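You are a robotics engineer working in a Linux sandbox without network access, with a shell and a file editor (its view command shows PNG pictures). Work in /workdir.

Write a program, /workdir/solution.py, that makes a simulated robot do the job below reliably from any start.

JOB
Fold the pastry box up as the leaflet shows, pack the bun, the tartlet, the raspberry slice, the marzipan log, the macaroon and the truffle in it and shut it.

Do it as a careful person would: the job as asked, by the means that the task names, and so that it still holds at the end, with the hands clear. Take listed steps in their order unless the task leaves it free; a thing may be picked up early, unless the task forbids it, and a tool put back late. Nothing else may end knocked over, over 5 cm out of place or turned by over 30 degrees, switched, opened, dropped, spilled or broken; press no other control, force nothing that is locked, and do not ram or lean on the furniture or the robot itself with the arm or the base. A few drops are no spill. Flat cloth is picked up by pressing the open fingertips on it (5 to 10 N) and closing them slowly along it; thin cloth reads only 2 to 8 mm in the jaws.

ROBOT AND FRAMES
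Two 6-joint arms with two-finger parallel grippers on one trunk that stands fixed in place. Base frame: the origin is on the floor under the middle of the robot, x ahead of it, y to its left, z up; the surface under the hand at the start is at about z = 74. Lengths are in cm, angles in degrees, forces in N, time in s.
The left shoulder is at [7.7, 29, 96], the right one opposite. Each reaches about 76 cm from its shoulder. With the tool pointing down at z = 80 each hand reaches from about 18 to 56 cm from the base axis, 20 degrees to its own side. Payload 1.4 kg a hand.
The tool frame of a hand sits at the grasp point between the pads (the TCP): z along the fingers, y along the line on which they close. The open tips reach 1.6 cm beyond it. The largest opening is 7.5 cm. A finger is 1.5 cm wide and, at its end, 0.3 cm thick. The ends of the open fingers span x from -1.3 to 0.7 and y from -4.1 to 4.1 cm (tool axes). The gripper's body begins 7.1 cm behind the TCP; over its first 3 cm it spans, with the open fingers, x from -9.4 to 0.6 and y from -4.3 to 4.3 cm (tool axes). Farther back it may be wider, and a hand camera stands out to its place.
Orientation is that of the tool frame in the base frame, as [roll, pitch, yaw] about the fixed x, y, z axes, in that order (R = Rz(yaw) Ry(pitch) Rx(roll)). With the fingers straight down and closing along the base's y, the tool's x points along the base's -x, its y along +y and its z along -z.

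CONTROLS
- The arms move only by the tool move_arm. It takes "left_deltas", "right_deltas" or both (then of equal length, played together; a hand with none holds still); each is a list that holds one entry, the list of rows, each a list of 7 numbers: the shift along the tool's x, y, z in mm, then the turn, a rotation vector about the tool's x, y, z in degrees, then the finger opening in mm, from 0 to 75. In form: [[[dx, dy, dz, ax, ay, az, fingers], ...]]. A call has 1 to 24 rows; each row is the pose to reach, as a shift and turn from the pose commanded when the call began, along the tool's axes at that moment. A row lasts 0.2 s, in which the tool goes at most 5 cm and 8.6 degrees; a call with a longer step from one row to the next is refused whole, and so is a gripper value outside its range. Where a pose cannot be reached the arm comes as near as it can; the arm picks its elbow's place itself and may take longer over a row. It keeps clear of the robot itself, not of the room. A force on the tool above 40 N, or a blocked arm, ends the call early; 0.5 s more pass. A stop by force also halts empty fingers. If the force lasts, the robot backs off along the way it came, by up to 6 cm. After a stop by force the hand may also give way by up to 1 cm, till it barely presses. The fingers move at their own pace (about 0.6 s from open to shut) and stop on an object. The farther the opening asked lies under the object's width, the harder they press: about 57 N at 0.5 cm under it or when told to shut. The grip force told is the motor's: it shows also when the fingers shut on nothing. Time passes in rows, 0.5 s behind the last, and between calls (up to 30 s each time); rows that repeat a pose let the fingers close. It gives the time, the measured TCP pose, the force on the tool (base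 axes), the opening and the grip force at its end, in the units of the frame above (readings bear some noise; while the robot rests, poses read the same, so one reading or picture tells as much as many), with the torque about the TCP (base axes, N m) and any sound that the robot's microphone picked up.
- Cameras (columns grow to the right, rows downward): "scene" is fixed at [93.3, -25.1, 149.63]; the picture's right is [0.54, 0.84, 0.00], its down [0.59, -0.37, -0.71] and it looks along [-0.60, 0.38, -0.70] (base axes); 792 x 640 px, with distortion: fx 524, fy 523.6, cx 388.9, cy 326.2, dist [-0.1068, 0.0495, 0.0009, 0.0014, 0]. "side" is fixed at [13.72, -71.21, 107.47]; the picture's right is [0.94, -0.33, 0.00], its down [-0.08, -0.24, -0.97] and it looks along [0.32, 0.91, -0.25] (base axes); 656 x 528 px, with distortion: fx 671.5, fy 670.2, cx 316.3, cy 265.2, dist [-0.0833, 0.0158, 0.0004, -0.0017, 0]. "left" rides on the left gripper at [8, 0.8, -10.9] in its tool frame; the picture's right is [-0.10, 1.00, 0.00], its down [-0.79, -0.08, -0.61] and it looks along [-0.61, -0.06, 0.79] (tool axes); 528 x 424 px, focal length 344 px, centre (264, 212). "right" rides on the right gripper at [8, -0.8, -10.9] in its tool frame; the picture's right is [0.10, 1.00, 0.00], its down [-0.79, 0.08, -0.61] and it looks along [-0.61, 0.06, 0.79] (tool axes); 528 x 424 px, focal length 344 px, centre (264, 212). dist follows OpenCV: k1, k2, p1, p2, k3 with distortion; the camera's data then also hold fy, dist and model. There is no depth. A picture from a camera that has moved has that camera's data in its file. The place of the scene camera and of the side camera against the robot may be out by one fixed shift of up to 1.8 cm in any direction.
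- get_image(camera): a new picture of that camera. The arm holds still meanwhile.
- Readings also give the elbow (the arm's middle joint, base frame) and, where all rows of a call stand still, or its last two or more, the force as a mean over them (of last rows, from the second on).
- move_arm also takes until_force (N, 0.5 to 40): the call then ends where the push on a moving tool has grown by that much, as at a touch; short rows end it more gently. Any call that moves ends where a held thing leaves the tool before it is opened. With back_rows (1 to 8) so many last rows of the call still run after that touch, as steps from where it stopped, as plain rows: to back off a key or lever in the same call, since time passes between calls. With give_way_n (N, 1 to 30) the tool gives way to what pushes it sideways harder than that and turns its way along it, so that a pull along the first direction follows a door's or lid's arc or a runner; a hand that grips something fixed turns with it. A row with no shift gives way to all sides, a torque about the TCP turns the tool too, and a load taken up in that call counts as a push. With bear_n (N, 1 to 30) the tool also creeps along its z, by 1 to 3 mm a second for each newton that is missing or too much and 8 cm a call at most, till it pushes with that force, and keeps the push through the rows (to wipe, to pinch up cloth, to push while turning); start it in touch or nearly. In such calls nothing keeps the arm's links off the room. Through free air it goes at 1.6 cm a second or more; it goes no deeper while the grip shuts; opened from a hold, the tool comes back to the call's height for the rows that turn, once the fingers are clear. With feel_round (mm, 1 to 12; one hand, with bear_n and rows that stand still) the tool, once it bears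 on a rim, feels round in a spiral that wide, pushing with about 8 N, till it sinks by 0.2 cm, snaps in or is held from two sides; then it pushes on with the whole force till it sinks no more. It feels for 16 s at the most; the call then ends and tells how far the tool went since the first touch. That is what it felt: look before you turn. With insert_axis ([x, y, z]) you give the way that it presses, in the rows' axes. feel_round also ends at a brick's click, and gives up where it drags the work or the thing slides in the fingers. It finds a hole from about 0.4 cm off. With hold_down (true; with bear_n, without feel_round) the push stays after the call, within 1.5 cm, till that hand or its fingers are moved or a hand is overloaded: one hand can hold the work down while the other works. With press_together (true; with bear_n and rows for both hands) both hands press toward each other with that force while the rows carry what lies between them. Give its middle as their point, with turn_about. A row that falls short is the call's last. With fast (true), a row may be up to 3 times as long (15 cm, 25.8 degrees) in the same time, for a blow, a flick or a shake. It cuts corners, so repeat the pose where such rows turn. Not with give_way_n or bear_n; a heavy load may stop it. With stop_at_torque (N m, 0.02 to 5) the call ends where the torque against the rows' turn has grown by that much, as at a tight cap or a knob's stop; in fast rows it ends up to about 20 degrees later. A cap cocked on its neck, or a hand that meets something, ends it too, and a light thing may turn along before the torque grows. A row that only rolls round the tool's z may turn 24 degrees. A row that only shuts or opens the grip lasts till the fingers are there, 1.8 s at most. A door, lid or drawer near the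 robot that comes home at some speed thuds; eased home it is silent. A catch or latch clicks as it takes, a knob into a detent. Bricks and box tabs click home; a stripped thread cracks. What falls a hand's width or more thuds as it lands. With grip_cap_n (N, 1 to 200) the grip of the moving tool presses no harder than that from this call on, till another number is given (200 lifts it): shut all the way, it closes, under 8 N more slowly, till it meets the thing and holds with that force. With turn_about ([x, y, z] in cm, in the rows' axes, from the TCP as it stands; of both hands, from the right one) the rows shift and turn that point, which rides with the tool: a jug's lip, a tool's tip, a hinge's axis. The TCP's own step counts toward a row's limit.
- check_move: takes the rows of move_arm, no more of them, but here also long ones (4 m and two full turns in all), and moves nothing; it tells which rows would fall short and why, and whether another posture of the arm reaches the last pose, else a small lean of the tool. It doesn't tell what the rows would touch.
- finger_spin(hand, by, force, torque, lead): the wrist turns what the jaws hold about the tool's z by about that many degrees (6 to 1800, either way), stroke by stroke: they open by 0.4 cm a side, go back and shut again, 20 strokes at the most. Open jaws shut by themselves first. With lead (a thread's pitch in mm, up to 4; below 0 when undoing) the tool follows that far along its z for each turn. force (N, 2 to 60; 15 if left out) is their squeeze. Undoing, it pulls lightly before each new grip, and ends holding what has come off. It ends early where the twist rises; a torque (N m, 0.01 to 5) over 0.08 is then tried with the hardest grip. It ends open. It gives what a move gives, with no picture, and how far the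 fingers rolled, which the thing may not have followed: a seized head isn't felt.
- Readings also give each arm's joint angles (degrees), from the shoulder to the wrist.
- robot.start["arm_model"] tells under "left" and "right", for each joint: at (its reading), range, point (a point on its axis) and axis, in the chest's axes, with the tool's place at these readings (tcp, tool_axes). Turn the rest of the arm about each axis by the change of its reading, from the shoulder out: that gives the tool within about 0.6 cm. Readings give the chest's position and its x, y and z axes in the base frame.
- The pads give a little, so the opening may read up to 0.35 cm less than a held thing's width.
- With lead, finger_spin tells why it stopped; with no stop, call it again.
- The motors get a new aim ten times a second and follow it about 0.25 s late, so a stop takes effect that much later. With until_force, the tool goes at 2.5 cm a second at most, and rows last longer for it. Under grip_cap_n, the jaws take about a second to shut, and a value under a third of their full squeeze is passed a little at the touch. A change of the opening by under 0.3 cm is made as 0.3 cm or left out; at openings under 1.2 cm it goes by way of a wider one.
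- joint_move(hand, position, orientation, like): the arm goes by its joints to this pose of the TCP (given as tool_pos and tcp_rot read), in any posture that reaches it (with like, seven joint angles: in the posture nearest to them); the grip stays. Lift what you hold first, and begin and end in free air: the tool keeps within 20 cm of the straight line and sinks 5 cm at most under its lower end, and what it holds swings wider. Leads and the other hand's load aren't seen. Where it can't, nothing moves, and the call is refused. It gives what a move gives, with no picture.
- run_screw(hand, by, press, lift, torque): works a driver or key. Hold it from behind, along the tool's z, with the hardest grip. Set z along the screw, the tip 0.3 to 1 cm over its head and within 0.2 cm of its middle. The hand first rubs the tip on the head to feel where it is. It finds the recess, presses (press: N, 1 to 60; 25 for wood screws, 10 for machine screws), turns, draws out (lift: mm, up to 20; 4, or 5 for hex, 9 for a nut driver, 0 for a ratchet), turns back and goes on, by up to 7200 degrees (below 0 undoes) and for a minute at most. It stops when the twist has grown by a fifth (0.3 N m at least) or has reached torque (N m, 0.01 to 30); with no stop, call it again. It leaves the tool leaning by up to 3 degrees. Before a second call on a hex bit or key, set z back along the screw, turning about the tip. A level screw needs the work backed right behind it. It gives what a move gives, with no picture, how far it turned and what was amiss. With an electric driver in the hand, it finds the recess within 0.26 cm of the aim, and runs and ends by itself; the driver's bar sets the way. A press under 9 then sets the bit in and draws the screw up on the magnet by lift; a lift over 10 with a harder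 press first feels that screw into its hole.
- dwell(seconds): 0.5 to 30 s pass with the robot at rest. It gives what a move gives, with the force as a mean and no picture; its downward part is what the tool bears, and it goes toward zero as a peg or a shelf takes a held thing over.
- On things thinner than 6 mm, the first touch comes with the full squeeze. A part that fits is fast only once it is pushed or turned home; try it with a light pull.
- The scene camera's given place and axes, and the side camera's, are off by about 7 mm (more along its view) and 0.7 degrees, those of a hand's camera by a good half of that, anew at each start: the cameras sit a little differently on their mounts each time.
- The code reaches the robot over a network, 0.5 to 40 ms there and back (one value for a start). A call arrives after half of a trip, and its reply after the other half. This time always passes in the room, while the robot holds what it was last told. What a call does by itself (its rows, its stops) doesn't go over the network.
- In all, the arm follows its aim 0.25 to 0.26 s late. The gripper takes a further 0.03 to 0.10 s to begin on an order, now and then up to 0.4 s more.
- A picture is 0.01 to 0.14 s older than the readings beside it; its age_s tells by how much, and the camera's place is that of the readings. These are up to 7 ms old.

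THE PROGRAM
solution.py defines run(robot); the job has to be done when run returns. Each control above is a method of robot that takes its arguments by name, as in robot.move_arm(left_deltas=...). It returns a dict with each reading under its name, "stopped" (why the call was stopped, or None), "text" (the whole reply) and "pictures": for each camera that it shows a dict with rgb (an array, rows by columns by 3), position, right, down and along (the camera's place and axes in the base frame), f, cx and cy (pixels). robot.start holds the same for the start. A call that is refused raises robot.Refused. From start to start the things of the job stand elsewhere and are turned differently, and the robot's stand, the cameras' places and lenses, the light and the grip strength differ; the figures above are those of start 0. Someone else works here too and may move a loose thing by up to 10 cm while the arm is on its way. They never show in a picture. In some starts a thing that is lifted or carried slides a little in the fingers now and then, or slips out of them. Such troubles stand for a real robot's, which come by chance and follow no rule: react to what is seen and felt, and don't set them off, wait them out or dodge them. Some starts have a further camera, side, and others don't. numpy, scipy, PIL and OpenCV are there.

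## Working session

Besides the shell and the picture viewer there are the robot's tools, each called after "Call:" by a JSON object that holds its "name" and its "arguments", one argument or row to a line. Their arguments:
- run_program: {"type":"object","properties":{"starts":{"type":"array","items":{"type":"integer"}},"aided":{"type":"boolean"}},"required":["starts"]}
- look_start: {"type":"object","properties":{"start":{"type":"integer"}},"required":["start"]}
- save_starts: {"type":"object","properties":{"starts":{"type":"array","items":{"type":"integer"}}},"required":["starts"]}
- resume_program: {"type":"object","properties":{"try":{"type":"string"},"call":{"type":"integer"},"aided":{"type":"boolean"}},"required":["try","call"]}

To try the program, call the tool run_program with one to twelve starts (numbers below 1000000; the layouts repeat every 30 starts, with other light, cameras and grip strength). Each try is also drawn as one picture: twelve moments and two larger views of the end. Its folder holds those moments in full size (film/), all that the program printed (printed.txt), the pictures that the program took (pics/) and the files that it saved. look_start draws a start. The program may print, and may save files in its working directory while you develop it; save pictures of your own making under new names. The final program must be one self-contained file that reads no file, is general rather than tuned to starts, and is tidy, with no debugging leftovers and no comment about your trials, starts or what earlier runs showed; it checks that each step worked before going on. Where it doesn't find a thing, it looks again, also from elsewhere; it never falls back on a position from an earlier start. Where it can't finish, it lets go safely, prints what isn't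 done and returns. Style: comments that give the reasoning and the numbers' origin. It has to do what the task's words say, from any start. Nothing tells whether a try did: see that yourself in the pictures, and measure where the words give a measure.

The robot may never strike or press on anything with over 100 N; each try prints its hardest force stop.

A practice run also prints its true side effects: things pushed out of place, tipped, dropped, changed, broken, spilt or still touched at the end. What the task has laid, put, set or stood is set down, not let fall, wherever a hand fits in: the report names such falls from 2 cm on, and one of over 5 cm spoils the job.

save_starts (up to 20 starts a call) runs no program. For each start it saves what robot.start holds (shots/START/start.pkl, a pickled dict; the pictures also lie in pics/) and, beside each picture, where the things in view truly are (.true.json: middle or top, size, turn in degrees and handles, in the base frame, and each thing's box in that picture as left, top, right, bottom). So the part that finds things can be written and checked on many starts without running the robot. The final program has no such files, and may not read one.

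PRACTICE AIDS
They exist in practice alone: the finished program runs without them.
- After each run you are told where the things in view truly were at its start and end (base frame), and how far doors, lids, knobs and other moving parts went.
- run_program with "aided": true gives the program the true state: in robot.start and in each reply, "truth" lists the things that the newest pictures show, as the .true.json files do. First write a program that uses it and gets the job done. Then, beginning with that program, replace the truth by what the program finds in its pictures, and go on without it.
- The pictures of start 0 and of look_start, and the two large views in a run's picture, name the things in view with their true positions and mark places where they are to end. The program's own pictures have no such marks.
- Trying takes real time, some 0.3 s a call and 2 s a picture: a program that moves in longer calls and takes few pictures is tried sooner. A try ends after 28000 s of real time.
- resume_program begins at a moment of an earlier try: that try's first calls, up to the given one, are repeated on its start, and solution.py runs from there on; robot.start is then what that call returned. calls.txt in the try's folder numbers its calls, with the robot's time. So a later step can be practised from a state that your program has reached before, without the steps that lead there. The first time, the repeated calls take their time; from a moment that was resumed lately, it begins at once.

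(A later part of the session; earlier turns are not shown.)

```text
truly, at the start (base frame, cm): pastry box middle [47.8, 22.2, 74.1], turned 19.0 degrees; bun middle [54.7, -27.2, 75.8], turned -159.0 degrees; pastry box inside top [47.7, 22.4, 74.3], turned 19.0 degrees; tartlet middle [45.7, -30.6, 75.6], turned -159.0 degrees; raspberry slice middle [51.7, -19.3, 75.7], turned -159.0 degrees; marzipan log middle [42.7, -22.7, 75.9], turned -159.0 degrees; macaroon middle [48.6, -11.3, 75.9], turned -159.0 degrees; truffle middle [39.7, -14.7, 75.9], turned -159.0 degrees; pastry box left front ear middle [40.4, 8.2, 74.1], turned to -0.0 degrees (shut 90.0, open 0.0); pastry box left side middle [36.8, 18.4, 74.1], turned to 0.0 degrees (shut 90.0, open 0.0); pastry box left back ear middle [33.4, 28.3, 74.1], turned to 0.0 degrees (shut 90.0, open 0.0); pastry box front wall middle [51.3, 12.2, 74.1], turned to -0.0 degrees (shut 90.0, open 0.0); pastry box wall top middle [52.2, 9.6, 74.1], turned to -0.0 degrees (shut 90.0, open 0.0); pastry box inner wall middle [53.0, 7.1, 74.1], turned to 0.0 degrees (shut 90.0, open 0.0); pastry box back wall middle [44.3, 32.2, 74.1], turned to -0.0 degrees (shut 90.0, open 0.0); pastry board middle [47.2, -21.0, 74.4], turned -159.0 degrees
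truly, at the end (base frame, cm): pastry box middle [39.0, 13.0, 74.1], turned -6.0 degrees; bun middle [35.4, 16.5, 75.3], turned -87.0 degrees; pastry box inside top [39.1, 13.2, 74.3], turned -6.0 degrees; tartlet middle [34.9, 10.5, 75.1], turned -77.0 degrees; raspberry slice middle [39.7, 9.9, 75.2], turned -100.0 degrees; marzipan log middle [40.3, 16.7, 75.4], turned -98.0 degrees; macaroon middle [44.3, 14.6, 75.4], turned -110.0 degrees; truffle middle [44.0, 9.2, 75.4], turned -107.0 degrees; pastry box left back ear middle [33.5, 21.5, 76.6], turned to 89.6 degrees (shut 90.0, open 0.0); pastry box back wall middle [39.9, 21.3, 76.6], turned to 87.4 degrees (shut 90.0, open 0.0); pastry box left lid wing middle [30.4, 14.4, 77.1], turned to 88.1 degrees (shut 90.0, open 0.0); pastry box left side middle [29.9, 14.0, 76.6], turned to 89.7 degrees (shut 90.0, open 0.0); pastry board middle [47.2, -21.0, 74.4], turned -159.0 degrees; pastry box right back ear middle [46.3, 20.2, 76.6], turned to 89.4 degrees (shut 90.0, open 0.0); pastry box lid middle [39.1, 13.8, 79.0], turned to 92.5 degrees (shut 90.0, open 0.0)
truly, parts that move: pastry box left front ear turns from 90 (shut) to 0 (open) degrees: -0 at the start, -3.8 to 148.6 on the way, 89.6 at the end; pastry box left side turns from 90 (shut) to 0 (open) degrees: 0 at the start, 0 to 137.2 on the way, 89.7 at the end; pastry box left back ear turns from 90 (shut) to 0 (open) degrees: 0 at the start, -3.9 to 151.5 on the way, 89.6 at the end; pastry box front wall turns from 90 (shut) to 0 (open) degrees: -0 at the start, -1.1 to 91.5 on the way, 89.5 at the end; pastry box wall top turns from 90 (shut) to 0 (open) degrees: -0 at the start, -0.2 to 107.7 on the way, 81 at the end; pastry box inner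 wall turns from 90 (shut) to 0 (open) degrees: 0 at the start, -3 to 108.8 on the way, 98.1 at the end; pastry box back wall turns from 90 (shut) to 0 (open) degrees: -0 at the start, -0.9 to 90.5 on the way, 87.4 at the end; pastry box right side turns from 90 (shut) to 0 (open) degrees: 0 at the start, 0 to 139.1 on the way, 89.5 at the end
The box is folded, packed and shut.

start 1047: the program ran to its end; ended at 1975 s after 817 calls; force stops 0; side effects: none; picture: runs/088_start1047/film.png
truly, at the start (base frame, cm): pastry box middle [44.3, 17.4, 74.1], turned -90.0 degrees; bun middle [57.5, -28.3, 75.8], turned 147.0 degrees; pastry box inside top [44.4, 17.4, 74.3], turned -90.0 degrees; tartlet middle [49.5, -23.0, 75.6], turned 147.0 degrees; raspberry slice middle [62.2, -21.2, 75.7], turned 147.0 degrees; marzipan log middle [54.2, -15.9, 75.9], turned 147.0 degrees; macaroon middle [66.9, -14.1, 75.9], turned 147.0 degrees; truffle middle [58.9, -8.8, 75.9], turned 147.0 degrees; pastry box right front ear middle [33.6, 5.8, 74.1], turned to -0.0 degrees (shut 90.0, open 0.0); pastry box wall top middle [30.9, 17.3, 74.1], turned to -0.0 degrees (shut 90.0, open 0.0); pastry box front wall middle [33.7, 17.3, 74.1], turned to -0.0 degrees (shut 90.0, open 0.0); pastry box inner wall middle [28.2, 17.3, 74.1], turned to 0.0 degrees (shut 90.0, open 0.0); pastry box right side middle [44.3, 5.8, 74.1], turned to 0.0 degrees (shut 90.0, open 0.0); pastry box left front ear middle [33.4, 28.9, 74.1], turned to -0.0 degrees (shut 90.0, open 0.0); pastry box right back ear middle [54.8, 5.9, 74.1], turned to 0.0 degrees (shut 90.0, open 0.0); pastry box left side middle [44.2, 28.9, 74.1], turned to 0.0 degrees (shut 90.0, open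 0.0)
truly, at the end (base frame, cm): pastry box middle [36.2, 15.8, 74.1], turned 1.0 degrees; bun middle [32.0, 18.7, 75.3], turned -123.0 degrees; pastry box inside top [36.2, 16.0, 74.3], turned 1.0 degrees; tartlet middle [32.3, 12.6, 75.1], turned -133.0 degrees; raspberry slice middle [37.3, 12.7, 75.2], turned -90.0 degrees; marzipan log middle [36.9, 19.3, 75.4], turned -99.0 degrees; macaroon middle [41.5, 18.2, 75.4], turned -145.0 degrees; truffle middle [41.6, 12.7, 75.4], turned -146.0 degrees; pastry box left back ear middle [29.5, 23.5, 76.6], turned to 89.4 degrees (shut 90.0, open 0.0); pastry box back wall middle [36.0, 24.1, 76.6], turned to 87.4 degrees (shut 90.0, open 0.0); pastry box right back ear middle [42.5, 23.8, 76.6], turned to 89.4 degrees (shut 90.0, open 0.0); pastry box left lid wing middle [27.5, 16.0, 77.1], turned to 90.7 degrees (shut 90.0, open 0.0); pastry box lid middle [36.2, 16.5, 78.9], turned to 92.9 degrees (shut 90.0, open 0.0); pastry box left side middle [27.0, 15.6, 76.6], turned to 89.5 degrees (shut 90.0, open 0.0); pastry box right lid wing middle [44.8, 16.4, 77.1], turned to 90.7 degrees (shut 90.0, open 0.0); pastry box right side middle [45.3, 16.0, 76.6], turned to 89.5 degrees (shut 90.0, open 0.0)
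truly, parts that move: pastry box right front ear turns from 90 (shut) to 0 (open) degrees: -0 at the start, -9.4 to 149.8 on the way, 89.6 at the end; pastry box wall top turns from 90 (shut) to 0 (open) degrees: -0 at the start, -0.2 to 107.3 on the way, 81.1 at the end; pastry box front wall turns from 90 (shut) to 0 (open) degrees: -0 at the start, -1 to 90.8 on the way, 89.5 at the end; pastry box inner wall turns from 90 (shut) to 0 (open) degrees: 0 at the start, -3.4 to 108.2 on the way, 97.9 at the end; pastry box right side turns from 90 (shut) to 0 (open) degrees: 0 at the start, 0 to 139.1 on the way, 89.5 at the end; pastry box left front ear turns from 90 (shut) to 0 (open) degrees: -0 at the start, -1.9 to 148.1 on the way, 89.6 at the end; pastry box right back ear turns from 90 (shut) to 0 (open) degrees: 0 at the start, -9.4 to 152.1 on the way, 89.4 at the end; pastry box left side turns from 90 (shut) to 0 (open) degrees: 0 at the start, 0 to 135.9 on the way, 89.5 at the end
The box is folded, packed and shut.

start 1048: the program ran to its end; ended at 1857 s after 767 calls; force stops 0; side effects: none; picture: runs/088_start1048/film.png
truly, at the start (base frame, cm): pastry box middle [44.1, 26.8, 74.1], turned 16.0 degrees; bun middle [64.3, -2.4, 75.8], turned -89.0 degrees; pastry box inside top [44.0, 26.9, 74.3], turned 16.0 degrees; tartlet middle [64.5, -12.0, 75.6], turned -89.0 degrees; raspberry slice middle [55.8, -2.5, 75.7], turned -89.0 degrees; marzipan log middle [56.0, -12.1, 75.9], turned -89.0 degrees; macaroon middle [47.3, -2.7, 75.9], turned -89.0 degrees; truffle middle [47.5, -12.3, 75.9], turned -89.0 degrees; pastry box left side middle [33.0, 23.6, 74.1], turned to 0.0 degrees (shut 90.0, open 0.0);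 pastry box left front ear middle [36.0, 13.2, 74.1], turned to -0.0 degrees (shut 90.0, open 0.0); pastry box left back ear middle [30.1, 33.7, 74.1], turned to 0.0 degrees (shut 90.0, open 0.0); pastry box front wall middle [47.0, 16.6, 74.1], turned to -0.0 degrees (shut 90.0, open 0.0); pastry box wall top middle [47.8, 14.0, 74.1], turned to -0.0 degrees (shut 90.0, open 0.0); pastry box back wall middle [41.2, 36.9, 74.1], turned to -0.0 degrees (shut 90.0, open 0.0); pastry box inner wall middle [48.5, 11.4, 74.1], turned to -0.0 degrees (shut 90.0, open 0.0); pastry box left lid wing middle [28.2, 44.0, 74.1], turned to 0.0 degrees (shut 90.0, open 0.0)
truly, at the end (base frame, cm): pastry box middle [37.9, 14.0, 74.1], turned -5.0 degrees; bun middle [34.1, 16.7, 75.3], turned -25.0 degrees; pastry box inside top [37.9, 14.2, 74.3], turned -5.0 degrees; tartlet middle [33.7, 10.6, 75.1], turned -25.0 degrees; raspberry slice middle [38.7, 10.7, 75.2], turned -97.0 degrees; marzipan log middle [39.2, 17.4, 75.4], turned -105.0 degrees; macaroon middle [43.4, 15.3, 75.4], turned -34.0 degrees; truffle middle [42.9, 10.1, 75.4], turned -28.0 degrees; pastry box left back ear middle [32.1, 22.4, 76.6], turned to 89.4 degrees (shut 90.0, open 0.0); pastry box back wall middle [38.6, 22.2, 76.6], turned to 87.4 degrees (shut 90.0, open 0.0); pastry box left lid wing middle [29.4, 15.1, 77.1], turned to 92.5 degrees (shut 90.0, open 0.0); pastry box left side middle [28.8, 14.8, 76.6], turned to 89.7 degrees (shut 90.0, open 0.0); pastry box right back ear middle [45.0, 21.3, 76.6], turned to 89.4 degrees (shut 90.0, open 0.0); pastry box lid middle [38.0, 14.7, 79.0], turned to 92.6 degrees (shut 90.0, open 0.0); pastry box right lid wing middle [46.5, 13.7, 77.1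], turned to 92.4 degrees (shut 90.0, open 0.0); pastry box left front ear middle [31.0, 6.7, 76.6], turned to 89.6 degrees (shut 90.0, open 0.0)
truly, parts that move: pastry box left side turns from 90 (shut) to 0 (open) degrees: 0 at the start, 0 to 137.9 on the way, 89.7 at the end; pastry box left front ear turns from 90 (shut) to 0 (open) degrees: -0 at the start, -4.8 to 148.9 on the way, 89.6 at the end; pastry box left back ear turns from 90 (shut) to 0 (open) degrees: 0 at the start, -5 to 151.3 on the way, 89.4 at the end; pastry box front wall turns from 90 (shut) to 0 (open) degrees: -0 at the start, -1.3 to 91.6 on the way, 89.5 at the end; pastry box wall top turns from 90 (shut) to 0 (open) degrees: -0 at the start, -0.2 to 107.5 on the way, 81 at the end; pastry box back wall turns from 90 (shut) to 0 (open) degrees: -0 at the start, -0.7 to 90.5 on the way, 87.4 at the end; pastry box inner wall turns from 90 (shut) to 0 (open) degrees: -0 at the start, -3.6 to 109.7 on the way, 98.1 at the end; pastry box left lid wing turns from 90 (shut) to 0 (open) degrees: 0 at the start, 0 to 155.7 on the way, 92.5 at the end
The box is folded, packed and shut.

start 1049: the program ran to its end; ended at 2119 s after 875 calls; force stops 1, the hardest at 40 N; side effects: none; picture: runs/088_start1049/film.png
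truly, at the start (base frame, cm): pastry box middle [41.9, 23.5, 74.1], turned -96.0 degrees; bun middle [27.6, -2.3, 75.8], turned -7.0 degrees; pastry box inside top [42.1, 23.5, 74.3], turned -96.0 degrees; tartlet middle [37.1, -3.5, 75.6], turned -7.0 degrees; raspberry slice middle [26.5, -10.7, 75.7], turned -7.0 degrees; marzipan log middle [36.1, -11.9, 75.9], turned -7.0 degrees; macaroon middle [25.5, -19.1, 75.9], turned -7.0 degrees; truffle middle [35.0, -20.3, 75.9], turned -7.0 degrees; pastry board middle [31.3, -11.3, 74.4], turned -7.0 degrees; pastry box right front ear middle [30.0, 13.2, 74.1], turned to -0.0 degrees (shut 90.0, open 0.0); pastry box right side middle [40.7, 12.0, 74.1], turned to 0.0 degrees (shut 90.0, open 0.0); pastry box front wall middle [31.4, 24.6, 74.1], turned to -0.0 degrees (shut 90.0, open 0.0); pastry box wall top middle [28.7, 24.9, 74.1], turned to -0.0 degrees (shut 90.0, open 0.0); pastry box inner wall middle [26.0, 25.2, 74.1], turned to 0.0 degrees (shut 90.0, open 0.0); pastry box right back ear middle [51.1, 10.9, 74.1], turned to 0.0 degrees (shut 90.0, open 0.0); pastry box back wall middle [52.4, 22.4, 74.1], turned to -0.0 degrees (shut 90.0, open 0.0)
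truly, at the end (base frame, cm): pastry box middle [35.5, 15.5, 74.1], turned 4.0 degrees; bun middle [31.4, 18.2, 75.3], turned 36.0 degrees; pastry box inside top [35.5, 15.7, 74.3], turned 4.0 degrees; tartlet middle [31.6, 12.0, 75.1], turned 46.0 degrees; raspberry slice middle [36.7, 12.4, 75.2], turned 92.0 degrees; marzipan log middle [36.1, 18.8, 75.4], turned 83.0 degrees; truffle middle [41.0, 12.7, 75.4], turned 62.0 degrees; pastry box left back ear middle [28.6, 23.0, 76.5], turned to 89.7 degrees (shut 90.0, open 0.0); pastry box back wall middle [35.0, 23.8, 76.6], turned to 87.4 degrees (shut 90.0, open 0.0); pastry box right back ear middle [41.4, 23.8, 76.5], turned to 89.6 degrees (shut 90.0, open 0.0); pastry box lid middle [35.4, 16.2, 78.9], turned to 93.1 degrees (shut 90.0, open 0.0); pastry box left lid wing middle [26.8, 15.4, 77.0], turned to 90.1 degrees (shut 90.0, open 0.0); pastry box left side middle [26.4, 15.0, 76.6], turned to 90.5 degrees (shut 90.0, open 0.0); pastry box right lid wing middle [44.1, 16.5, 77.0], turned to 91.0 degrees (shut 90.0, open 0.0); pastry box right side middle [44.6, 16.1, 76.6], turned to 90.0 degrees (shut 90.0, open 0.0); almond ring middle [43.8, 61.8, 64.1], turned -90.0 degrees
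truly, parts that move: pastry box right front ear turns from 90 (shut) to 0 (open) degrees: -0 at the start, -6.2 to 149.2 on the way, 89.6 at the end; pastry box right side turns from 90 (shut) to 0 (open) degrees: 0 at the start, 0 to 138.8 on the way, 90 at the end; pastry box front wall turns from 90 (shut) to 0 (open) degrees: -0 at the start, -1.4 to 91.8 on the way, 89.5 at the end; pastry box wall top turns from 90 (shut) to 0 (open) degrees: -0 at the start, -0.2 to 107.4 on the way, 80.6 at the end; pastry box inner wall turns from 90 (shut) to 0 (open) degrees: 0 at the start, -2.9 to 111.1 on the way, 98.4 at the end; pastry box right back ear turns from 90 (shut) to 0 (open) degrees: 0 at the start, -6.4 to 152.2 on the way, 89.6 at the end; pastry box back wall turns from 90 (shut) to 0 (open) degrees: -0 at the start, -0.5 to 90.5 on the way, 87.4 at the end; pastry box left side turns from 90 (shut) to 0 (open) degrees: 0 at the start, 0 to 136.8 on the way, 90.5 at the end
The box is folded, packed and shut.

start 1030: the program ran to its end; ended at 1932 s after 793 calls; force stops 1, the hardest at 40 N; side effects: none; picture: runs/088_start1030/film.png
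truly, at the start (base frame, cm): pastry box middle [41.6, 25.3, 74.1], turned -88.0 degrees; bun middle [31.9, -11.0, 75.8], turned 112.0 degrees; pastry box inside top [41.8, 25.3, 74.3], turned -88.0 degrees; tartlet middle [28.4, -2.1, 75.6], turned 112.0 degrees; raspberry slice middle [39.8, -7.9, 75.7], turned 112.0 degrees; marzipan log middle [36.3, 1.1, 75.9], turned 112.0 degrees; macaroon middle [47.7, -4.7, 75.9], turned 112.0 degrees; truffle middle [44.2, 4.2, 75.9], turned 112.0 degrees; pastry box right front ear middle [31.2, 13.4, 74.1], turned to -0.0 degrees (shut 90.0, open 0.0); pastry box front wall middle [31.0, 25.0, 74.1], turned to -0.0 degrees (shut 90.0, open 0.0); pastry box wall top middle [28.3, 24.9, 74.1], turned to -0.0 degrees (shut 90.0, open 0.0); pastry box inner wall middle [25.6, 24.8, 74.1], turned to 0.0 degrees (shut 90.0, open 0.0); pastry box right side middle [41.9, 13.7, 74.1], turned to 0.0 degrees (shut 90.0, open 0.0); pastry board middle [38.0, -3.4, 74.4], turned 112.0 degrees; pastry box left front ear middle [30.5, 36.5, 74.1], turned to -0.0 degrees (shut 90.0, open 0.0); pastry box right back ear middle [52.4, 14.0, 74.1], turned to 0.0 degrees (shut 90.0, open 0.0)
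truly, at the end (base frame, cm): pastry box middle [34.7, 18.2, 74.1], turned 1.0 degrees; bun middle [30.5, 20.9, 75.3], turned 161.0 degrees; pastry box inside top [34.7, 18.4, 74.3], turned 1.0 degrees; tartlet middle [30.6, 15.0, 75.1], turned 141.0 degrees; raspberry slice middle [35.8, 15.2, 75.2], turned 90.0 degrees; marzipan log middle [35.5, 21.7, 75.4], turned 80.0 degrees; macaroon middle [39.9, 20.4, 75.4], turned 167.0 degrees; truffle middle [40.1, 14.6, 75.4], turned 160.0 degrees; pastry box left back ear middle [28.1, 26.0, 76.6], turned to 89.5 degrees (shut 90.0, open 0.0); pastry box back wall middle [34.6, 26.5, 76.6], turned to 87.4 degrees (shut 90.0, open 0.0); pastry box right back ear middle [41.0, 26.2, 76.6], turned to 89.4 degrees (shut 90.0, open 0.0); pastry box left lid wing middle [25.9, 18.5, 77.1], turned to 87.8 degrees (shut 90.0, open 0.0); pastry box lid middle [34.7, 18.9, 79.0], turned to 92.5 degrees (shut 90.0, open 0.0); pastry box left side middle [25.5, 18.1, 76.6], turned to 89.5 degrees (shut 90.0, open 0.0); pastry box right lid wing middle [43.3, 18.8, 77.1], turned to 91.9 degrees (shut 90.0, open 0.0); pastry box right side middle [43.9, 18.4, 76.6], turned to 89.5 degrees (shut 90.0, open 0.0)
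truly, parts that move: pastry box right front ear turns from 90 (shut) to 0 (open) degrees: -0 at the start, -6 to 148.8 on the way, 89.6 at the end; pastry box front wall turns from 90 (shut) to 0 (open) degrees: -0 at the start, -1.4 to 90.7 on the way, 89.5 at the end; pastry box wall top turns from 90 (shut) to 0 (open) degrees: -0 at the start, -0.2 to 107.5 on the way, 81 at the end; pastry box inner wall turns from 90 (shut) to 0 (open) degrees: 0 at the start, -2.7 to 109 on the way, 98 at the end; pastry box right side turns from 90 (shut) to 0 (open) degrees: 0 at the start, 0 to 138.6 on the way, 89.5 at the end; pastry box left front ear turns from 90 (shut) to 0 (open) degrees: -0 at the start, -5.4 to 148.7 on the way, 89.6 at the end; pastry box right back ear turns from 90 (shut) to 0 (open) degrees: 0 at the start, -6.2 to 152.8 on the way, 89.4 at the end; pastry box left side turns from 90 (shut) to 0 (open) degrees: 0 at the start, 0 to 138.3 on the way, 89.5 at the end
The box is folded, packed and shut.

start 1021: the program ran to its end; ended at 1902 s after 774 calls; force stops 1, the hardest at 40 N; side effects: gift slice broken; picture: runs/088_start1021/film.png
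truly, at the start (base frame, cm): pastry box middle [43.3, 36.1, 74.1], turned -12.0 degrees; bun middle [59.8, -12.9, 75.8], turned -172.0 degrees; pastry box inside top [43.3, 36.3, 74.3], turned -12.0 degrees; tartlet middle [50.3, -14.3, 75.6], turned -172.0 degrees; raspberry slice middle [58.5, -4.5, 75.7], turned -172.0 degrees; marzipan log middle [49.1, -5.9, 75.9], turned -172.0 degrees; macaroon middle [57.3, 3.9, 75.9], turned -172.0 degrees; truffle middle [47.8, 2.5, 75.9], turned -172.0 degrees; pastry box left front ear middle [29.8, 28.0, 74.1], turned to -0.0 degrees (shut 90.0, open 0.0); pastry box wall top middle [40.5, 23.1, 74.1], turned to -0.0 degrees (shut 90.0, open 0.0); pastry box front wall middle [41.1, 25.8, 74.1], turned to -0.0 degrees (shut 90.0, open 0.0); pastry box inner wall middle [40.0, 20.5, 74.1], turned to -0.0 degrees (shut 90.0, open 0.0); pastry box left side middle [32.0, 38.5, 74.1], turned to 0.0 degrees (shut 90.0, open 0.0); pastry box right front ear middle [52.4, 23.2, 74.1], turned to -0.0 degrees (shut 90.0, open 0.0); pastry box right side middle [54.6, 33.7, 74.1], turned to 0.0 degrees (shut 90.0, open 0.0); pastry box left back ear middle [34.2, 48.8, 74.1], turned to 0.0 degrees (shut 90.0, open 0.0)
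truly, at the end (base frame, cm): pastry box middle [36.0, 16.1, 74.1], turned 2.0 degrees; bun middle [31.8, 18.8, 75.3], turned -99.0 degrees; pastry box inside top [36.0, 16.3, 74.3], turned 2.0 degrees; tartlet middle [32.0, 12.8, 75.1], turned -99.0 degrees; raspberry slice middle [37.3, 13.4, 75.2], turned -88.0 degrees; marzipan log middle [51.5, -13.6, 75.9], turned -159.0 degrees; macaroon middle [57.3, 3.9, 75.9], turned -172.0 degrees; truffle middle [47.8, 2.5, 75.9], turned -172.0 degrees; pastry box lid flap middle [35.4, 36.2, 90.8], turned to 80.2 degrees (shut 90.0, open 0.0); pastry box left lid wing middle [26.8, 31.1, 84.8], turned to 90.2 degrees (shut 90.0, open 0.0); pastry box lid middle [35.5, 32.6, 83.4], turned to 7.2 degrees (shut 90.0, open 0.0); pastry box right lid wing middle [44.3, 31.7, 84.8], turned to 89.0 degrees (shut 90.0, open 0.0); pastry box left back ear middle [29.3, 23.8, 76.6], turned to 90.0 degrees (shut 90.0, open 0.0); pastry box back wall middle [35.7, 26.0, 75.8], turned to 43.6 degrees (shut 90.0, open 0.0); pastry box right back ear middle [42.3, 24.2, 76.6], turned to 90.0 degrees (shut 90.0, open 0.0); pastry box left side middle [26.8, 15.9, 76.6], turned to 89.6 degrees (shut 90.0, open 0.0)
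truly, parts that move: pastry box left front ear turns from 90 (shut) to 0 (open) degrees: -0 at the start, -3.4 to 148.3 on the way, 89.6 at the end; pastry box wall top turns from 90 (shut) to 0 (open) degrees: -0 at the start, -0.2 to 108.1 on the way, 81 at the end; pastry box front wall turns from 90 (shut) to 0 (open) degrees: -0 at the start, -1.6 to 90.8 on the way, 89.5 at the end; pastry box inner wall turns from 90 (shut) to 0 (open) degrees: -0 at the start, -3.2 to 109.1 on the way, 98.1 at the end; pastry box left side turns from 90 (shut) to 0 (open) degrees: 0 at the start, 0 to 136.9 on the way, 89.6 at the end; pastry box right front ear turns from 90 (shut) to 0 (open) degrees: -0 at the start, -8.9 to 149.5 on the way, 89.6 at the end; pastry box right side turns from 90 (shut) to 0 (open) degrees: 0 at the start, 0 to 138.8 on the way, 88.7 at the end; pastry box left back ear turns from 90 (shut) to 0 (open) degrees: 0 at the start, -3.6 to 152 on the way, 90 at the end
Stopped: the marzipan log won't go into the box.  Not done: pack the marzipan log, pack the macaroon, pack the truffle, check that all are packed, shut the box.

start 1025: the program ran to its end; ended at 1960 s after 798 calls; force stops 1, the hardest at 40 N; side effects: none; picture: runs/088_start1025/film.png
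truly, at the start (base frame, cm): pastry box middle [49.2, 13.3, 74.1], turned 2.0 degrees; bun middle [50.2, -12.6, 75.8], turned -64.0 degrees; pastry box inside top [49.2, 13.4, 74.3], turned 2.0 degrees; tartlet middle [54.4, -21.3, 75.6], turned -64.0 degrees; raspberry slice middle [42.6, -16.3, 75.7], turned -64.0 degrees; marzipan log middle [46.7, -24.9, 75.9], turned -64.0 degrees; macaroon middle [34.9, -19.9, 75.9], turned -64.0 degrees; truffle middle [39.0, -28.6, 75.9], turned -64.0 degrees; pastry box left front ear middle [38.0, 2.1, 74.1], turned to -0.0 degrees (shut 90.0, open 0.0); pastry box left side middle [37.7, 12.9, 74.1], turned to 0.0 degrees (shut 90.0, open 0.0); pastry board middle [44.6, -20.6, 74.4], turned -64.0 degrees; pastry box left back ear middle [37.3, 23.4, 74.1], turned to 0.0 degrees (shut 90.0, open 0.0); pastry box front wall middle [49.6, 2.7, 74.1], turned to -0.0 degrees (shut 90.0, open 0.0); pastry box wall top middle [49.7, -0.1, 74.1], turned to -0.0 degrees (shut 90.0, open 0.0); pastry box inner wall middle [49.8, -2.7, 74.1], turned to -0.0 degrees (shut 90.0, open 0.0); pastry box back wall middle [48.9, 23.8, 74.1], turned to -0.0 degrees (shut 90.0, open 0.0)
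truly, at the end (base frame, cm): pastry box middle [36.6, 16.3, 74.1], turned -3.0 degrees; bun middle [32.3, 19.3, 75.3], turned 2.0 degrees; pastry box inside top [36.6, 16.5, 74.3], turned -3.0 degrees; tartlet middle [32.3, 13.1, 75.1], turned 10.0 degrees; raspberry slice middle [37.2, 12.9, 75.2], turned 86.0 degrees; marzipan log middle [37.3, 19.5, 75.4], turned 78.0 degrees; macaroon middle [41.8, 18.1, 75.4], turned 0.0 degrees; truffle middle [41.5, 12.9, 75.4], turned 21.0 degrees; pastry box left back ear middle [30.4, 24.4, 76.6], turned to 89.5 degrees (shut 90.0, open 0.0); pastry box back wall middle [36.9, 24.5, 76.6], turned to 87.4 degrees (shut 90.0, open 0.0); pastry box left lid wing middle [27.9, 17.1, 77.1], turned to 89.5 degrees (shut 90.0, open 0.0); pastry box left side middle [27.4, 16.7, 76.6], turned to 89.5 degrees (shut 90.0, open 0.0); pastry box right back ear middle [43.4, 23.8, 76.6], turned to 89.4 degrees (shut 90.0, open 0.0); pastry box lid middle [36.6, 17.0, 78.9], turned to 92.8 degrees (shut 90.0, open 0.0); pastry board middle [44.6, -20.6, 74.4], turned -64.0 degrees; pastry box right lid wing middle [45.2, 16.3, 77.1], turned to 92.7 degrees (shut 90.0, open 0.0)
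truly, parts that move: pastry box left front ear turns from 90 (shut) to 0 (open) degrees: -0 at the start, -3.4 to 148.6 on the way, 89.6 at the end; pastry box left side turns from 90 (shut) to 0 (open) degrees: 0 at the start, 0 to 136.9 on the way, 89.5 at the end; pastry box left back ear turns from 90 (shut) to 0 (open) degrees: 0 at the start, -3.5 to 151.3 on the way, 89.5 at the end; pastry box front wall turns from 90 (shut) to 0 (open) degrees: -0 at the start, -1.1 to 90.8 on the way, 89.5 at the end; pastry box wall top turns from 90 (shut) to 0 (open) degrees: -0 at the start, -0.2 to 107.3 on the way, 81.1 at the end; pastry box inner wall turns from 90 (shut) to 0 (open) degrees: -0 at the start, -3.4 to 109 on the way, 98 at the end; pastry box back wall turns from 90 (shut) to 0 (open) degrees: -0 at the start, -1.1 to 90.5 on the way, 87.4 at the end; pastry box left lid wing turns from 90 (shut) to 0 (open) degrees: 0 at the start, 0 to 151 on the way, 89.5 at the end
The box is folded, packed and shut.

start 1046: the program ran to its end; ended at 2069 s after 824 calls; force stops 1, the hardest at 40 N; side effects: none; picture: runs/088_start1046/film.png
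truly, at the start (base frame, cm): pastry box middle [46.3, 25.8, 74.1], turned 11.0 degrees; bun middle [34.9, -7.4, 75.8], turned 61.0 degrees; pastry box inside top [46.3, 25.9, 74.3], turned 11.0 degrees; tartlet middle [39.6, 1.0, 75.6], turned 61.0 degrees; raspberry slice middle [42.4, -11.5, 75.7], turned 61.0 degrees; marzipan log middle [47.0, -3.1, 75.9], turned 61.0 degrees; macaroon middle [49.8, -15.6, 75.9], turned 61.0 degrees; truffle middle [54.5, -7.2, 75.9], turned 61.0 degrees; pastry box left side middle [34.9, 23.6, 74.1], turned to 0.0 degrees (shut 90.0, open 0.0); pastry box left front ear middle [37.0, 13.0, 74.1], turned to -0.0 degrees (shut 90.0, open 0.0); pastry box left back ear middle [32.9, 33.9, 74.1], turned to 0.0 degrees (shut 90.0, open 0.0); pastry box front wall middle [48.3, 15.4, 74.1], turned to -0.0 degrees (shut 90.0, open 0.0); pastry box wall top middle [48.9, 12.7, 74.1], turned to -0.0 degrees (shut 90.0, open 0.0); pastry box inner wall middle [49.4, 10.1, 74.1], turned to -0.0 degrees (shut 90.0, open 0.0); pastry box back wall middle [44.3, 36.2, 74.1], turned to -0.0 degrees (shut 90.0, open 0.0); pastry box right side middle [57.6, 28.0, 74.1], turned to 0.0 degrees (shut 90.0, open 0.0)
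truly, at the end (base frame, cm): pastry box middle [32.6, 17.6, 74.1], turned -1.0 degrees; bun middle [29.0, 21.0, 75.3], turned 109.0 degrees; pastry box inside top [32.6, 17.7, 74.3], turned -1.0 degrees; tartlet middle [28.8, 14.6, 75.1], turned 109.0 degrees; raspberry slice middle [34.0, 15.2, 75.2], turned 89.0 degrees; marzipan log middle [47.0, -3.1, 75.9], turned 61.0 degrees; macaroon middle [49.8, -15.6, 75.9], turned 61.0 degrees; truffle middle [54.5, -7.2, 75.9], turned 61.0 degrees; pastry box lid flap middle [32.9, 38.2, 90.4], turned to 78.7 degrees (shut 90.0, open 0.0); pastry box left lid wing middle [24.1, 33.3, 84.6], turned to 90.7 degrees (shut 90.0, open 0.0); pastry box lid middle [32.8, 34.3, 83.2], turned to 5.0 degrees (shut 90.0, open 0.0); pastry box right lid wing middle [41.5, 33.0, 84.6], turned to 91.1 degrees (shut 90.0, open 0.0); pastry box left back ear middle [26.2, 25.5, 76.6], turned to 89.7 degrees (shut 90.0, open 0.0); pastry box back wall middle [32.7, 27.5, 75.8], turned to 43.2 degrees (shut 90.0, open 0.0); pastry box right back ear middle [39.1, 25.3, 76.5], turned to 90.0 degrees (shut 90.0, open 0.0); pastry box left side middle [23.4, 17.7, 76.6], turned to 89.5 degrees (shut 90.0, open 0.0)
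truly, parts that move: pastry box left side turns from 90 (shut) to 0 (open) degrees: 0 at the start, 0 to 137.3 on the way, 89.5 at the end; pastry box left front ear turns from 90 (shut) to 0 (open) degrees: -0 at the start, -4 to 148.4 on the way, 89.6 at the end; pastry box left back ear turns from 90 (shut) to 0 (open) degrees: 0 at the start, -4.1 to 151.1 on the way, 89.7 at the end; pastry box front wall turns from 90 (shut) to 0 (open) degrees: -0 at the start, -2.7 to 90.8 on the way, 89.5 at the end; pastry box wall top turns from 90 (shut) to 0 (open) degrees: -0 at the start, -0.3 to 107.5 on the way, 81 at the end; pastry box inner wall turns from 90 (shut) to 0 (open) degrees: -0 at the start, -3.6 to 110.8 on the way, 98 at the end; pastry box back wall turns from 90 (shut) to 0 (open) degrees: -0 at the start, -1.1 to 43.3 on the way, 43.2 at the end; pastry box right side turns from 90 (shut) to 0 (open) degrees: 0 at the start, 0 to 137.8 on the way, 90.6 at the end
Stopped: the marzipan log won't go into the box.  Not done: pack the marzipan log, pack the macaroon, pack the truffle, check that all are packed, shut the box.

start 1023: the program ran to its end; ended at 2162 s after 886 calls; force stops 1, the hardest at 40 N; side effects: none; picture: runs/088_start1023/film.png
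truly, at the start (base frame, cm): pastry box middle [37.6, 29.9, 74.1], turned -104.0 degrees; bun middle [43.6, 3.5, 75.8], turned -17.0 degrees; pastry box inside top [37.7, 29.8, 74.3], turned -104.0 degrees; tartlet middle [52.8, 0.7, 75.6], turned -17.0 degrees; raspberry slice middle [41.1, -4.6, 75.7], turned -17.0 degrees; marzipan log middle [50.3, -7.4, 75.9], turned -17.0 degrees; macaroon middle [38.6, -12.7, 75.9], turned -17.0 degrees; truffle middle [47.8, -15.6, 75.9], turned -17.0 degrees; pastry box right front ear middle [24.4, 21.2, 74.1], turned to -0.0 degrees (shut 90.0, open 0.0); pastry box right side middle [34.8, 18.6, 74.1], turned to 0.0 degrees (shut 90.0, open 0.0); pastry box front wall middle [27.3, 32.4, 74.1], turned to -0.0 degrees (shut 90.0, open 0.0); pastry box wall top middle [24.6, 33.0, 74.1], turned to -0.0 degrees (shut 90.0, open 0.0); pastry box inner wall middle [22.0, 33.7, 74.1], turned to 0.0 degrees (shut 90.0, open 0.0); pastry box right back ear middle [45.0, 16.2, 74.1], turned to 0.0 degrees (shut 90.0, open 0.0); pastry box back wall middle [47.8, 27.4, 74.1], turned to -0.0 degrees (shut 90.0, open 0.0); pastry box left front ear middle [29.9, 43.7, 74.1], turned to -0.0 degrees (shut 90.0, open 0.0)
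truly, at the end (base frame, cm): pastry box middle [31.4, 12.6, 74.1], turned -25.0 degrees; bun middle [29.1, 17.1, 75.3], turned -13.0 degrees; pastry box inside top [31.5, 12.8, 74.3], turned -25.0 degrees; tartlet middle [26.6, 11.6, 75.1], turned 17.0 degrees; raspberry slice middle [31.3, 9.6, 75.2], turned 65.0 degrees; marzipan log middle [33.7, 15.4, 75.4], turned 64.0 degrees; macaroon middle [37.4, 12.4, 75.4], turned 17.0 degrees; truffle middle [35.3, 7.5, 75.4], turned 26.0 degrees; pastry box left back ear middle [29.0, 22.5, 76.5], turned to 89.8 degrees (shut 90.0, open 0.0); pastry box back wall middle [35.0, 20.1, 76.6], turned to 87.4 degrees (shut 90.0, open 0.0); pastry box left lid wing middle [23.7, 16.8, 77.1], turned to 88.1 degrees (shut 90.0, open 0.0); pastry box left side middle [23.2, 16.6, 76.6], turned to 89.9 degrees (shut 90.0, open 0.0); pastry box lid middle [31.7, 13.3, 78.9], turned to 92.7 degrees (shut 90.0, open 0.0); pastry box right back ear middle [40.6, 16.9, 76.5], turned to 89.6 degrees (shut 90.0, open 0.0); pastry box left front ear middle [22.4, 8.2, 76.6], turned to 89.6 degrees (shut 90.0, open 0.0); pastry box right lid wing middle [39.4, 9.3, 77.1], turned to 92.6 degrees (shut 90.0, open 0.0)
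truly, parts that move: pastry box right front ear turns from 90 (shut) to 0 (open) degrees: -0 at the start, -0.5 to 149.4 on the way, 89.6 at the end; pastry box right side turns from 90 (shut) to 0 (open) degrees: 0 at the start, 0 to 134.7 on the way, 90.1 at the end; pastry box front wall turns from 90 (shut) to 0 (open) degrees: -0 at the start, -1.7 to 90.8 on the way, 89.5 at the end; pastry box wall top turns from 90 (shut) to 0 (open) degrees: -0 at the start, -0.2 to 107.2 on the way, 81 at the end; pastry box inner wall turns from 90 (shut) to 0 (open) degrees: 0 at the start, -1.9 to 108.5 on the way, 98 at the end; pastry box right back ear turns from 90 (shut) to 0 (open) degrees: 0 at the start, -0.6 to 153.2 on the way, 89.6 at the end; pastry box back wall turns from 90 (shut) to 0 (open) degrees: -0 at the start, -1.1 to 90.5 on the way, 87.4 at the end; pastry box left front ear turns from 90 (shut) to 0 (open) degrees: -0 at the start, -4.2 to 148.5 on the way, 89.6 at the end
The box is folded, packed and shut.
```

```bash
cd /workdir; ls runs/088_start1021 runs/088_start1021/film; for s in 1021 1046; do echo == $s; tail -n 130 runs/088_start$s/calls.txt | cut -c1-150 | awk '{printf "%s | ", $0} END{print ""}' | cut -c1-3500; ls runs/088_start$s/pics | grep png | tail -40 | tr '\n' ' '; done
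```

```text
runs/088_start1021:
calls.txt
film
film.png
pics
printed.txt
solution.py

runs/088_start1021/film:
00_0s.png
01_57s.png
02_115s.png
03_192s.png
04_309s.png
05_487s.png
06_789s.png
07_980s.png
08_1210s.png
09_1491s.png
10_1681s.png
11_1902s.png
== 1021
645 1593.2 s move_arm | 646 1598.2 s move_arm | 647 1598.3 s get_image | 648 1599.3 s move_arm | 649 1600.7 s move_arm | 650 1603.4 s move_arm | 651 1605.9 s move_arm | 652 1605.9 s get_image | 653 1606.7 s move_arm | 654 1609.3 s move_arm | 655 1614.7 s move_arm | 656 1615.8 s move_arm | 657 1622.3 s dwell | 658 1625.9 s move_arm | 659 1628.5 s move_arm | 660 1631.0 s move_arm | 661 1636.2 s move_arm | 662 1640.0 s move_arm | 663 1640.0 s get_image | 664 1645.5 s move_arm | 665 1647.4 s move_arm | 666 1647.4 s get_image | 667 1656.9 s move_arm | 668 1657.0 s get_image | 669 1662.0 s move_arm | 670 1662.0 s get_image | 671 1665.5 s move_arm | 672 1666.9 s move_arm | 673 1666.9 s get_image | 674 1668.2 s move_arm | 675 1669.5 s move_arm | 676 1670.8 s move_arm | 677 1673.2 s move_arm | 678 1678.6 s move_arm | 679 1679.5 s move_arm | 680 1680.9 s move_arm | 681 1680.9 s get_image | 682 1682.8 s move_arm | 683 1685.0 s move_arm | 684 1687.0 s move_arm | 685 1690.9 s move_arm | 686 1694.1 s move_arm | 687 1694.2 s get_image | 688 1699.3 s move_arm | 689 1699.3 s get_image | 690 1705.0 s move_arm | 691 1706.3 s move_arm | 692 1706.4 s get_image | 693 1707.6 s move_arm | 694 1708.9 s move_arm | 695 1710.1 s move_arm | 696 1712.4 s move_arm | 697 1717.2 s move_arm | 698 1718.6 s move_arm | 699 1718.6 s get_image | 700 1720.5 s move_arm | 701 1722.0 s move_arm | 702 1724.0 s move_arm | 703 1727.8 s move_arm | 704 1733.2 s move_arm | 705 1735.4 s move_arm | 706 1735.4 s get_image | 707 1741.2 s move_arm | 708 1742.0 s move_arm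 | 709 1742.0 s get_image | 710 1745.7 s move_arm | 711 1747.1 s move_arm | 712 1747.1 s get_image | 713 1748.3 s move_arm | 714 1749.7 s move_arm | 715 1750.8 s move_arm | 716 1753.0 s move_arm | 717 1758.5 s move_arm | 718 1761.0 s move_arm | 719 1762.4 s move_arm | 720 1762.4 s get_image | 721 1764.8 s move_arm | 722 1766.3 s move_arm | 723 1768.3 s move_arm | 724 1771.1 s move_arm | 725 1774.1 s move_arm | 726 1774.1 s get_image | 727 1779.2 s move_arm | 728 1779.2 s get_image | 729 1785.0 s move_arm | 730 1786.2 s move_arm | 731 1787.5 s move_arm | 732 1787.6 s get_image | 733 1790.8 s move_arm | 734 1796.3 s move_arm | 735 1797.5 s move_arm | 736 1797.5 s get_image | 737 1803.3 s move_arm | 738 1806.9 s move_arm | 739 1806.9 s get_image | 740 1812.8 s move_arm | 741 1814.1 s move_arm | 742 1814.2 s get_image | 743 1817.4 s move_arm | 744 1822.7 s move_arm | 745 1822.8 s get_image | 746 1828.6 s move_arm | 747 1830.0 s move_arm | 748 1830.0 s get_image | 749 1833.3 s move_arm | 750 1838.6 s move_arm | 751 1838.6 s get_image | 752 1844.4 s move_arm | 753 1845.8 s move_arm | 754 1845.8 s get_image | 755 1849.0 s move_arm | 756 1854.3 s move_arm | 757 1854.4 s get_image | 758 1860.2 s move_arm | 759 1861.6 s move_arm | 760 1861.7 s get_image | 761 1864.9 s move_arm | 762 1870.3 s move_arm | 763 1870.3 s get_image | 764 1876.2 s move_arm | 765 1876.2 s get_image | 766 1879.5 s move_arm | 767 1884.9 s move_arm | 768 1885.0 s get_image | 769 1890.9 s move_arm | 770 1892.2 s move_arm | 771 1892.3 s get_image | 772 1895.5 s move_arm | 773 1898.7 s move_arm | 774 1901.9 s move_arm | 
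669_left.png 672_left.png 679_left.png 682_left.png 686_right.png 691_left.png 701_left.png 704_left.png 707_right.png 712_left.png 723_left.png 726_left.png 729_scene.png 731_right.png 734_right.png 742_scene.png 748_right.png 750_right.png 753_right.png 760_scene.png 767_right.png 770_right.png 773_right.png 781_scene.png 787_right.png 789_right.png 793_right.png 797_right.png 800_right.png 803_right.png 806_right.png 809_right.png 812_right.png 815_right.png 818_right.png 822_right.png 825_right.png 827_right.png 830_right.png 833_right.png == 1046
695 1724.2 s move_arm | 696 1724.3 s get_image | 697 1733.0 s move_arm | 698 1733.0 s get_image | 699 1739.5 s move_arm | 700 1742.1 s move_arm | 701 1742.1 s get_image | 702 1747.1 s move_arm | 703 1747.2 s get_image | 704 1748.4 s move_arm | 705 1749.5 s move_arm | 706 1752.0 s move_arm | 707 1756.6 s move_arm | 708 1756.6 s get_image | 709 1758.5 s move_arm | 710 1760.0 s move_arm | 711 1761.9 s move_arm | 712 1765.8 s move_arm | 713 1768.8 s move_arm | 714 1768.8 s get_image | 715 1774.4 s move_arm | 716 1774.4 s get_image | 717 1780.5 s move_arm | 718 1781.9 s move_arm | 719 1781.9 s get_image | 720 1785.1 s move_arm | 721 1790.4 s move_arm | 722 1790.4 s get_image | 723 1796.4 s move_arm | 724 1796.5 s get_image | 725 1797.6 s move_arm | 726 1799.0 s move_arm | 727 1800.1 s move_arm | 728 1802.4 s move_arm | 729 1807.4 s move_arm | 730 1807.4 s get_image | 731 1809.2 s move_arm | 732 1810.8 s move_arm | 733 1812.7 s move_arm | 734 1816.6 s move_arm | 735 1821.4 s move_arm | 736 1821.5 s get_image | 737 1824.7 s move_arm | 738 1824.7 s get_image | 739 1828.5 s move_arm | 740 1829.9 s move_arm | 741 1829.9 s get_image | 742 1831.1 s move_arm | 743 1832.5 s move_arm | 744 1833.6 s move_arm | 745 1835.9 s move_arm | 746 1840.2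 s move_arm | 747 1840.3 s get_image | 748 1840.4 s get_image | 749 1844.7 s move_arm | 750 1846.0 s move_arm | 751 1847.5 s move_arm | 752 1849.5 s move_arm | 753 1852.2 s move_arm | 754 1857.6 s move_arm | 755 1859.1 s move_arm | 756 1863.7 s move_arm | 757 1863.7 s get_image | 758 1869.1 s move_arm | 759 1871.3 s move_arm | 760 1871.3 s get_image | 761 1882.7 s move_arm | 762 1888.2 s move_arm | 763 1890.7 s move_arm | 764 1890.7 s get_image | 765 1894.6 s move_arm | 766 1895.9 s move_arm | 767 1896.0 s get_image | 768 1897.4 s move_arm | 769 1898.7 s move_arm | 770 1899.8 s move_arm | 771 1902.4 s move_arm | 772 1906.7 s move_arm | 773 1908.0 s move_arm | 774 1909.8 s move_arm | 775 1911.1 s move_arm | 776 1913.0 s move_arm | 777 1915.8 s move_arm | 778 1920.4 s move_arm | 779 1920.4 s get_image | 780 1929.2 s move_arm | 781 1929.2 s get_image | 782 1934.3 s move_arm | 783 1935.7 s move_arm | 784 1935.7 s get_image | 785 1938.9 s move_arm | 786 1949.6 s move_arm | 787 1949.6 s get_image | 788 1954.8 s move_arm | 789 1956.2 s move_arm | 790 1956.2 s get_image | 791 1959.4 s move_arm | 792 1969.9 s move_arm | 793 1969.9 s get_image | 794 1974.9 s move_arm | 795 1976.3 s move_arm | 796 1976.3 s get_image | 797 1979.5 s move_arm | 798 1989.8 s move_arm | 799 1989.8 s get_image | 800 1994.9 s move_arm | 801 1996.2 s move_arm | 802 1996.2 s get_image | 803 1999.4 s move_arm | 804 2009.5 s move_arm | 805 2009.5 s get_image | 806 2014.5 s move_arm | 807 2015.9 s move_arm | 808 2015.9 s get_image | 809 2019.1 s move_arm | 810 2029.6 s move_arm | 811 2029.6 s get_image | 812 2034.7 s move_arm | 813 2036.0 s move_arm | 814 2036.0 s get_image | 815 2039.2 s move_arm | 816 2049.8 s move_arm | 817 2049.8 s get_image | 818 2054.9 s move_arm | 819 2056.2 s move_arm | 820 2056.3 s get_image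 | 821 2059.5 s move_arm | 822 2062.6 s move_arm | 823 2068.0 s move_arm | 824 2068.9 s move_arm | 
731_left.png 734_left.png 737_right.png 742_left.png 753_left.png 756_left.png 758_scene.png 761_right.png 763_right.png 768_scene.png 774_right.png 776_right.png 779_right.png 782_right.png 784_right.png 790_scene.png 796_right.png 798_right.png 801_right.png 807_scene.png 808_right.png 817_left.png 820_left.png 824_right.png 827_right.png 839_right.png 841_right.png 844_right.png 848_right.png 851_right.png 854_right.png 857_right.png 860_right.png 863_right.png 866_right.png 869_right.png 872_right.png 875_right.png 879_right.png 882_right.png 
```

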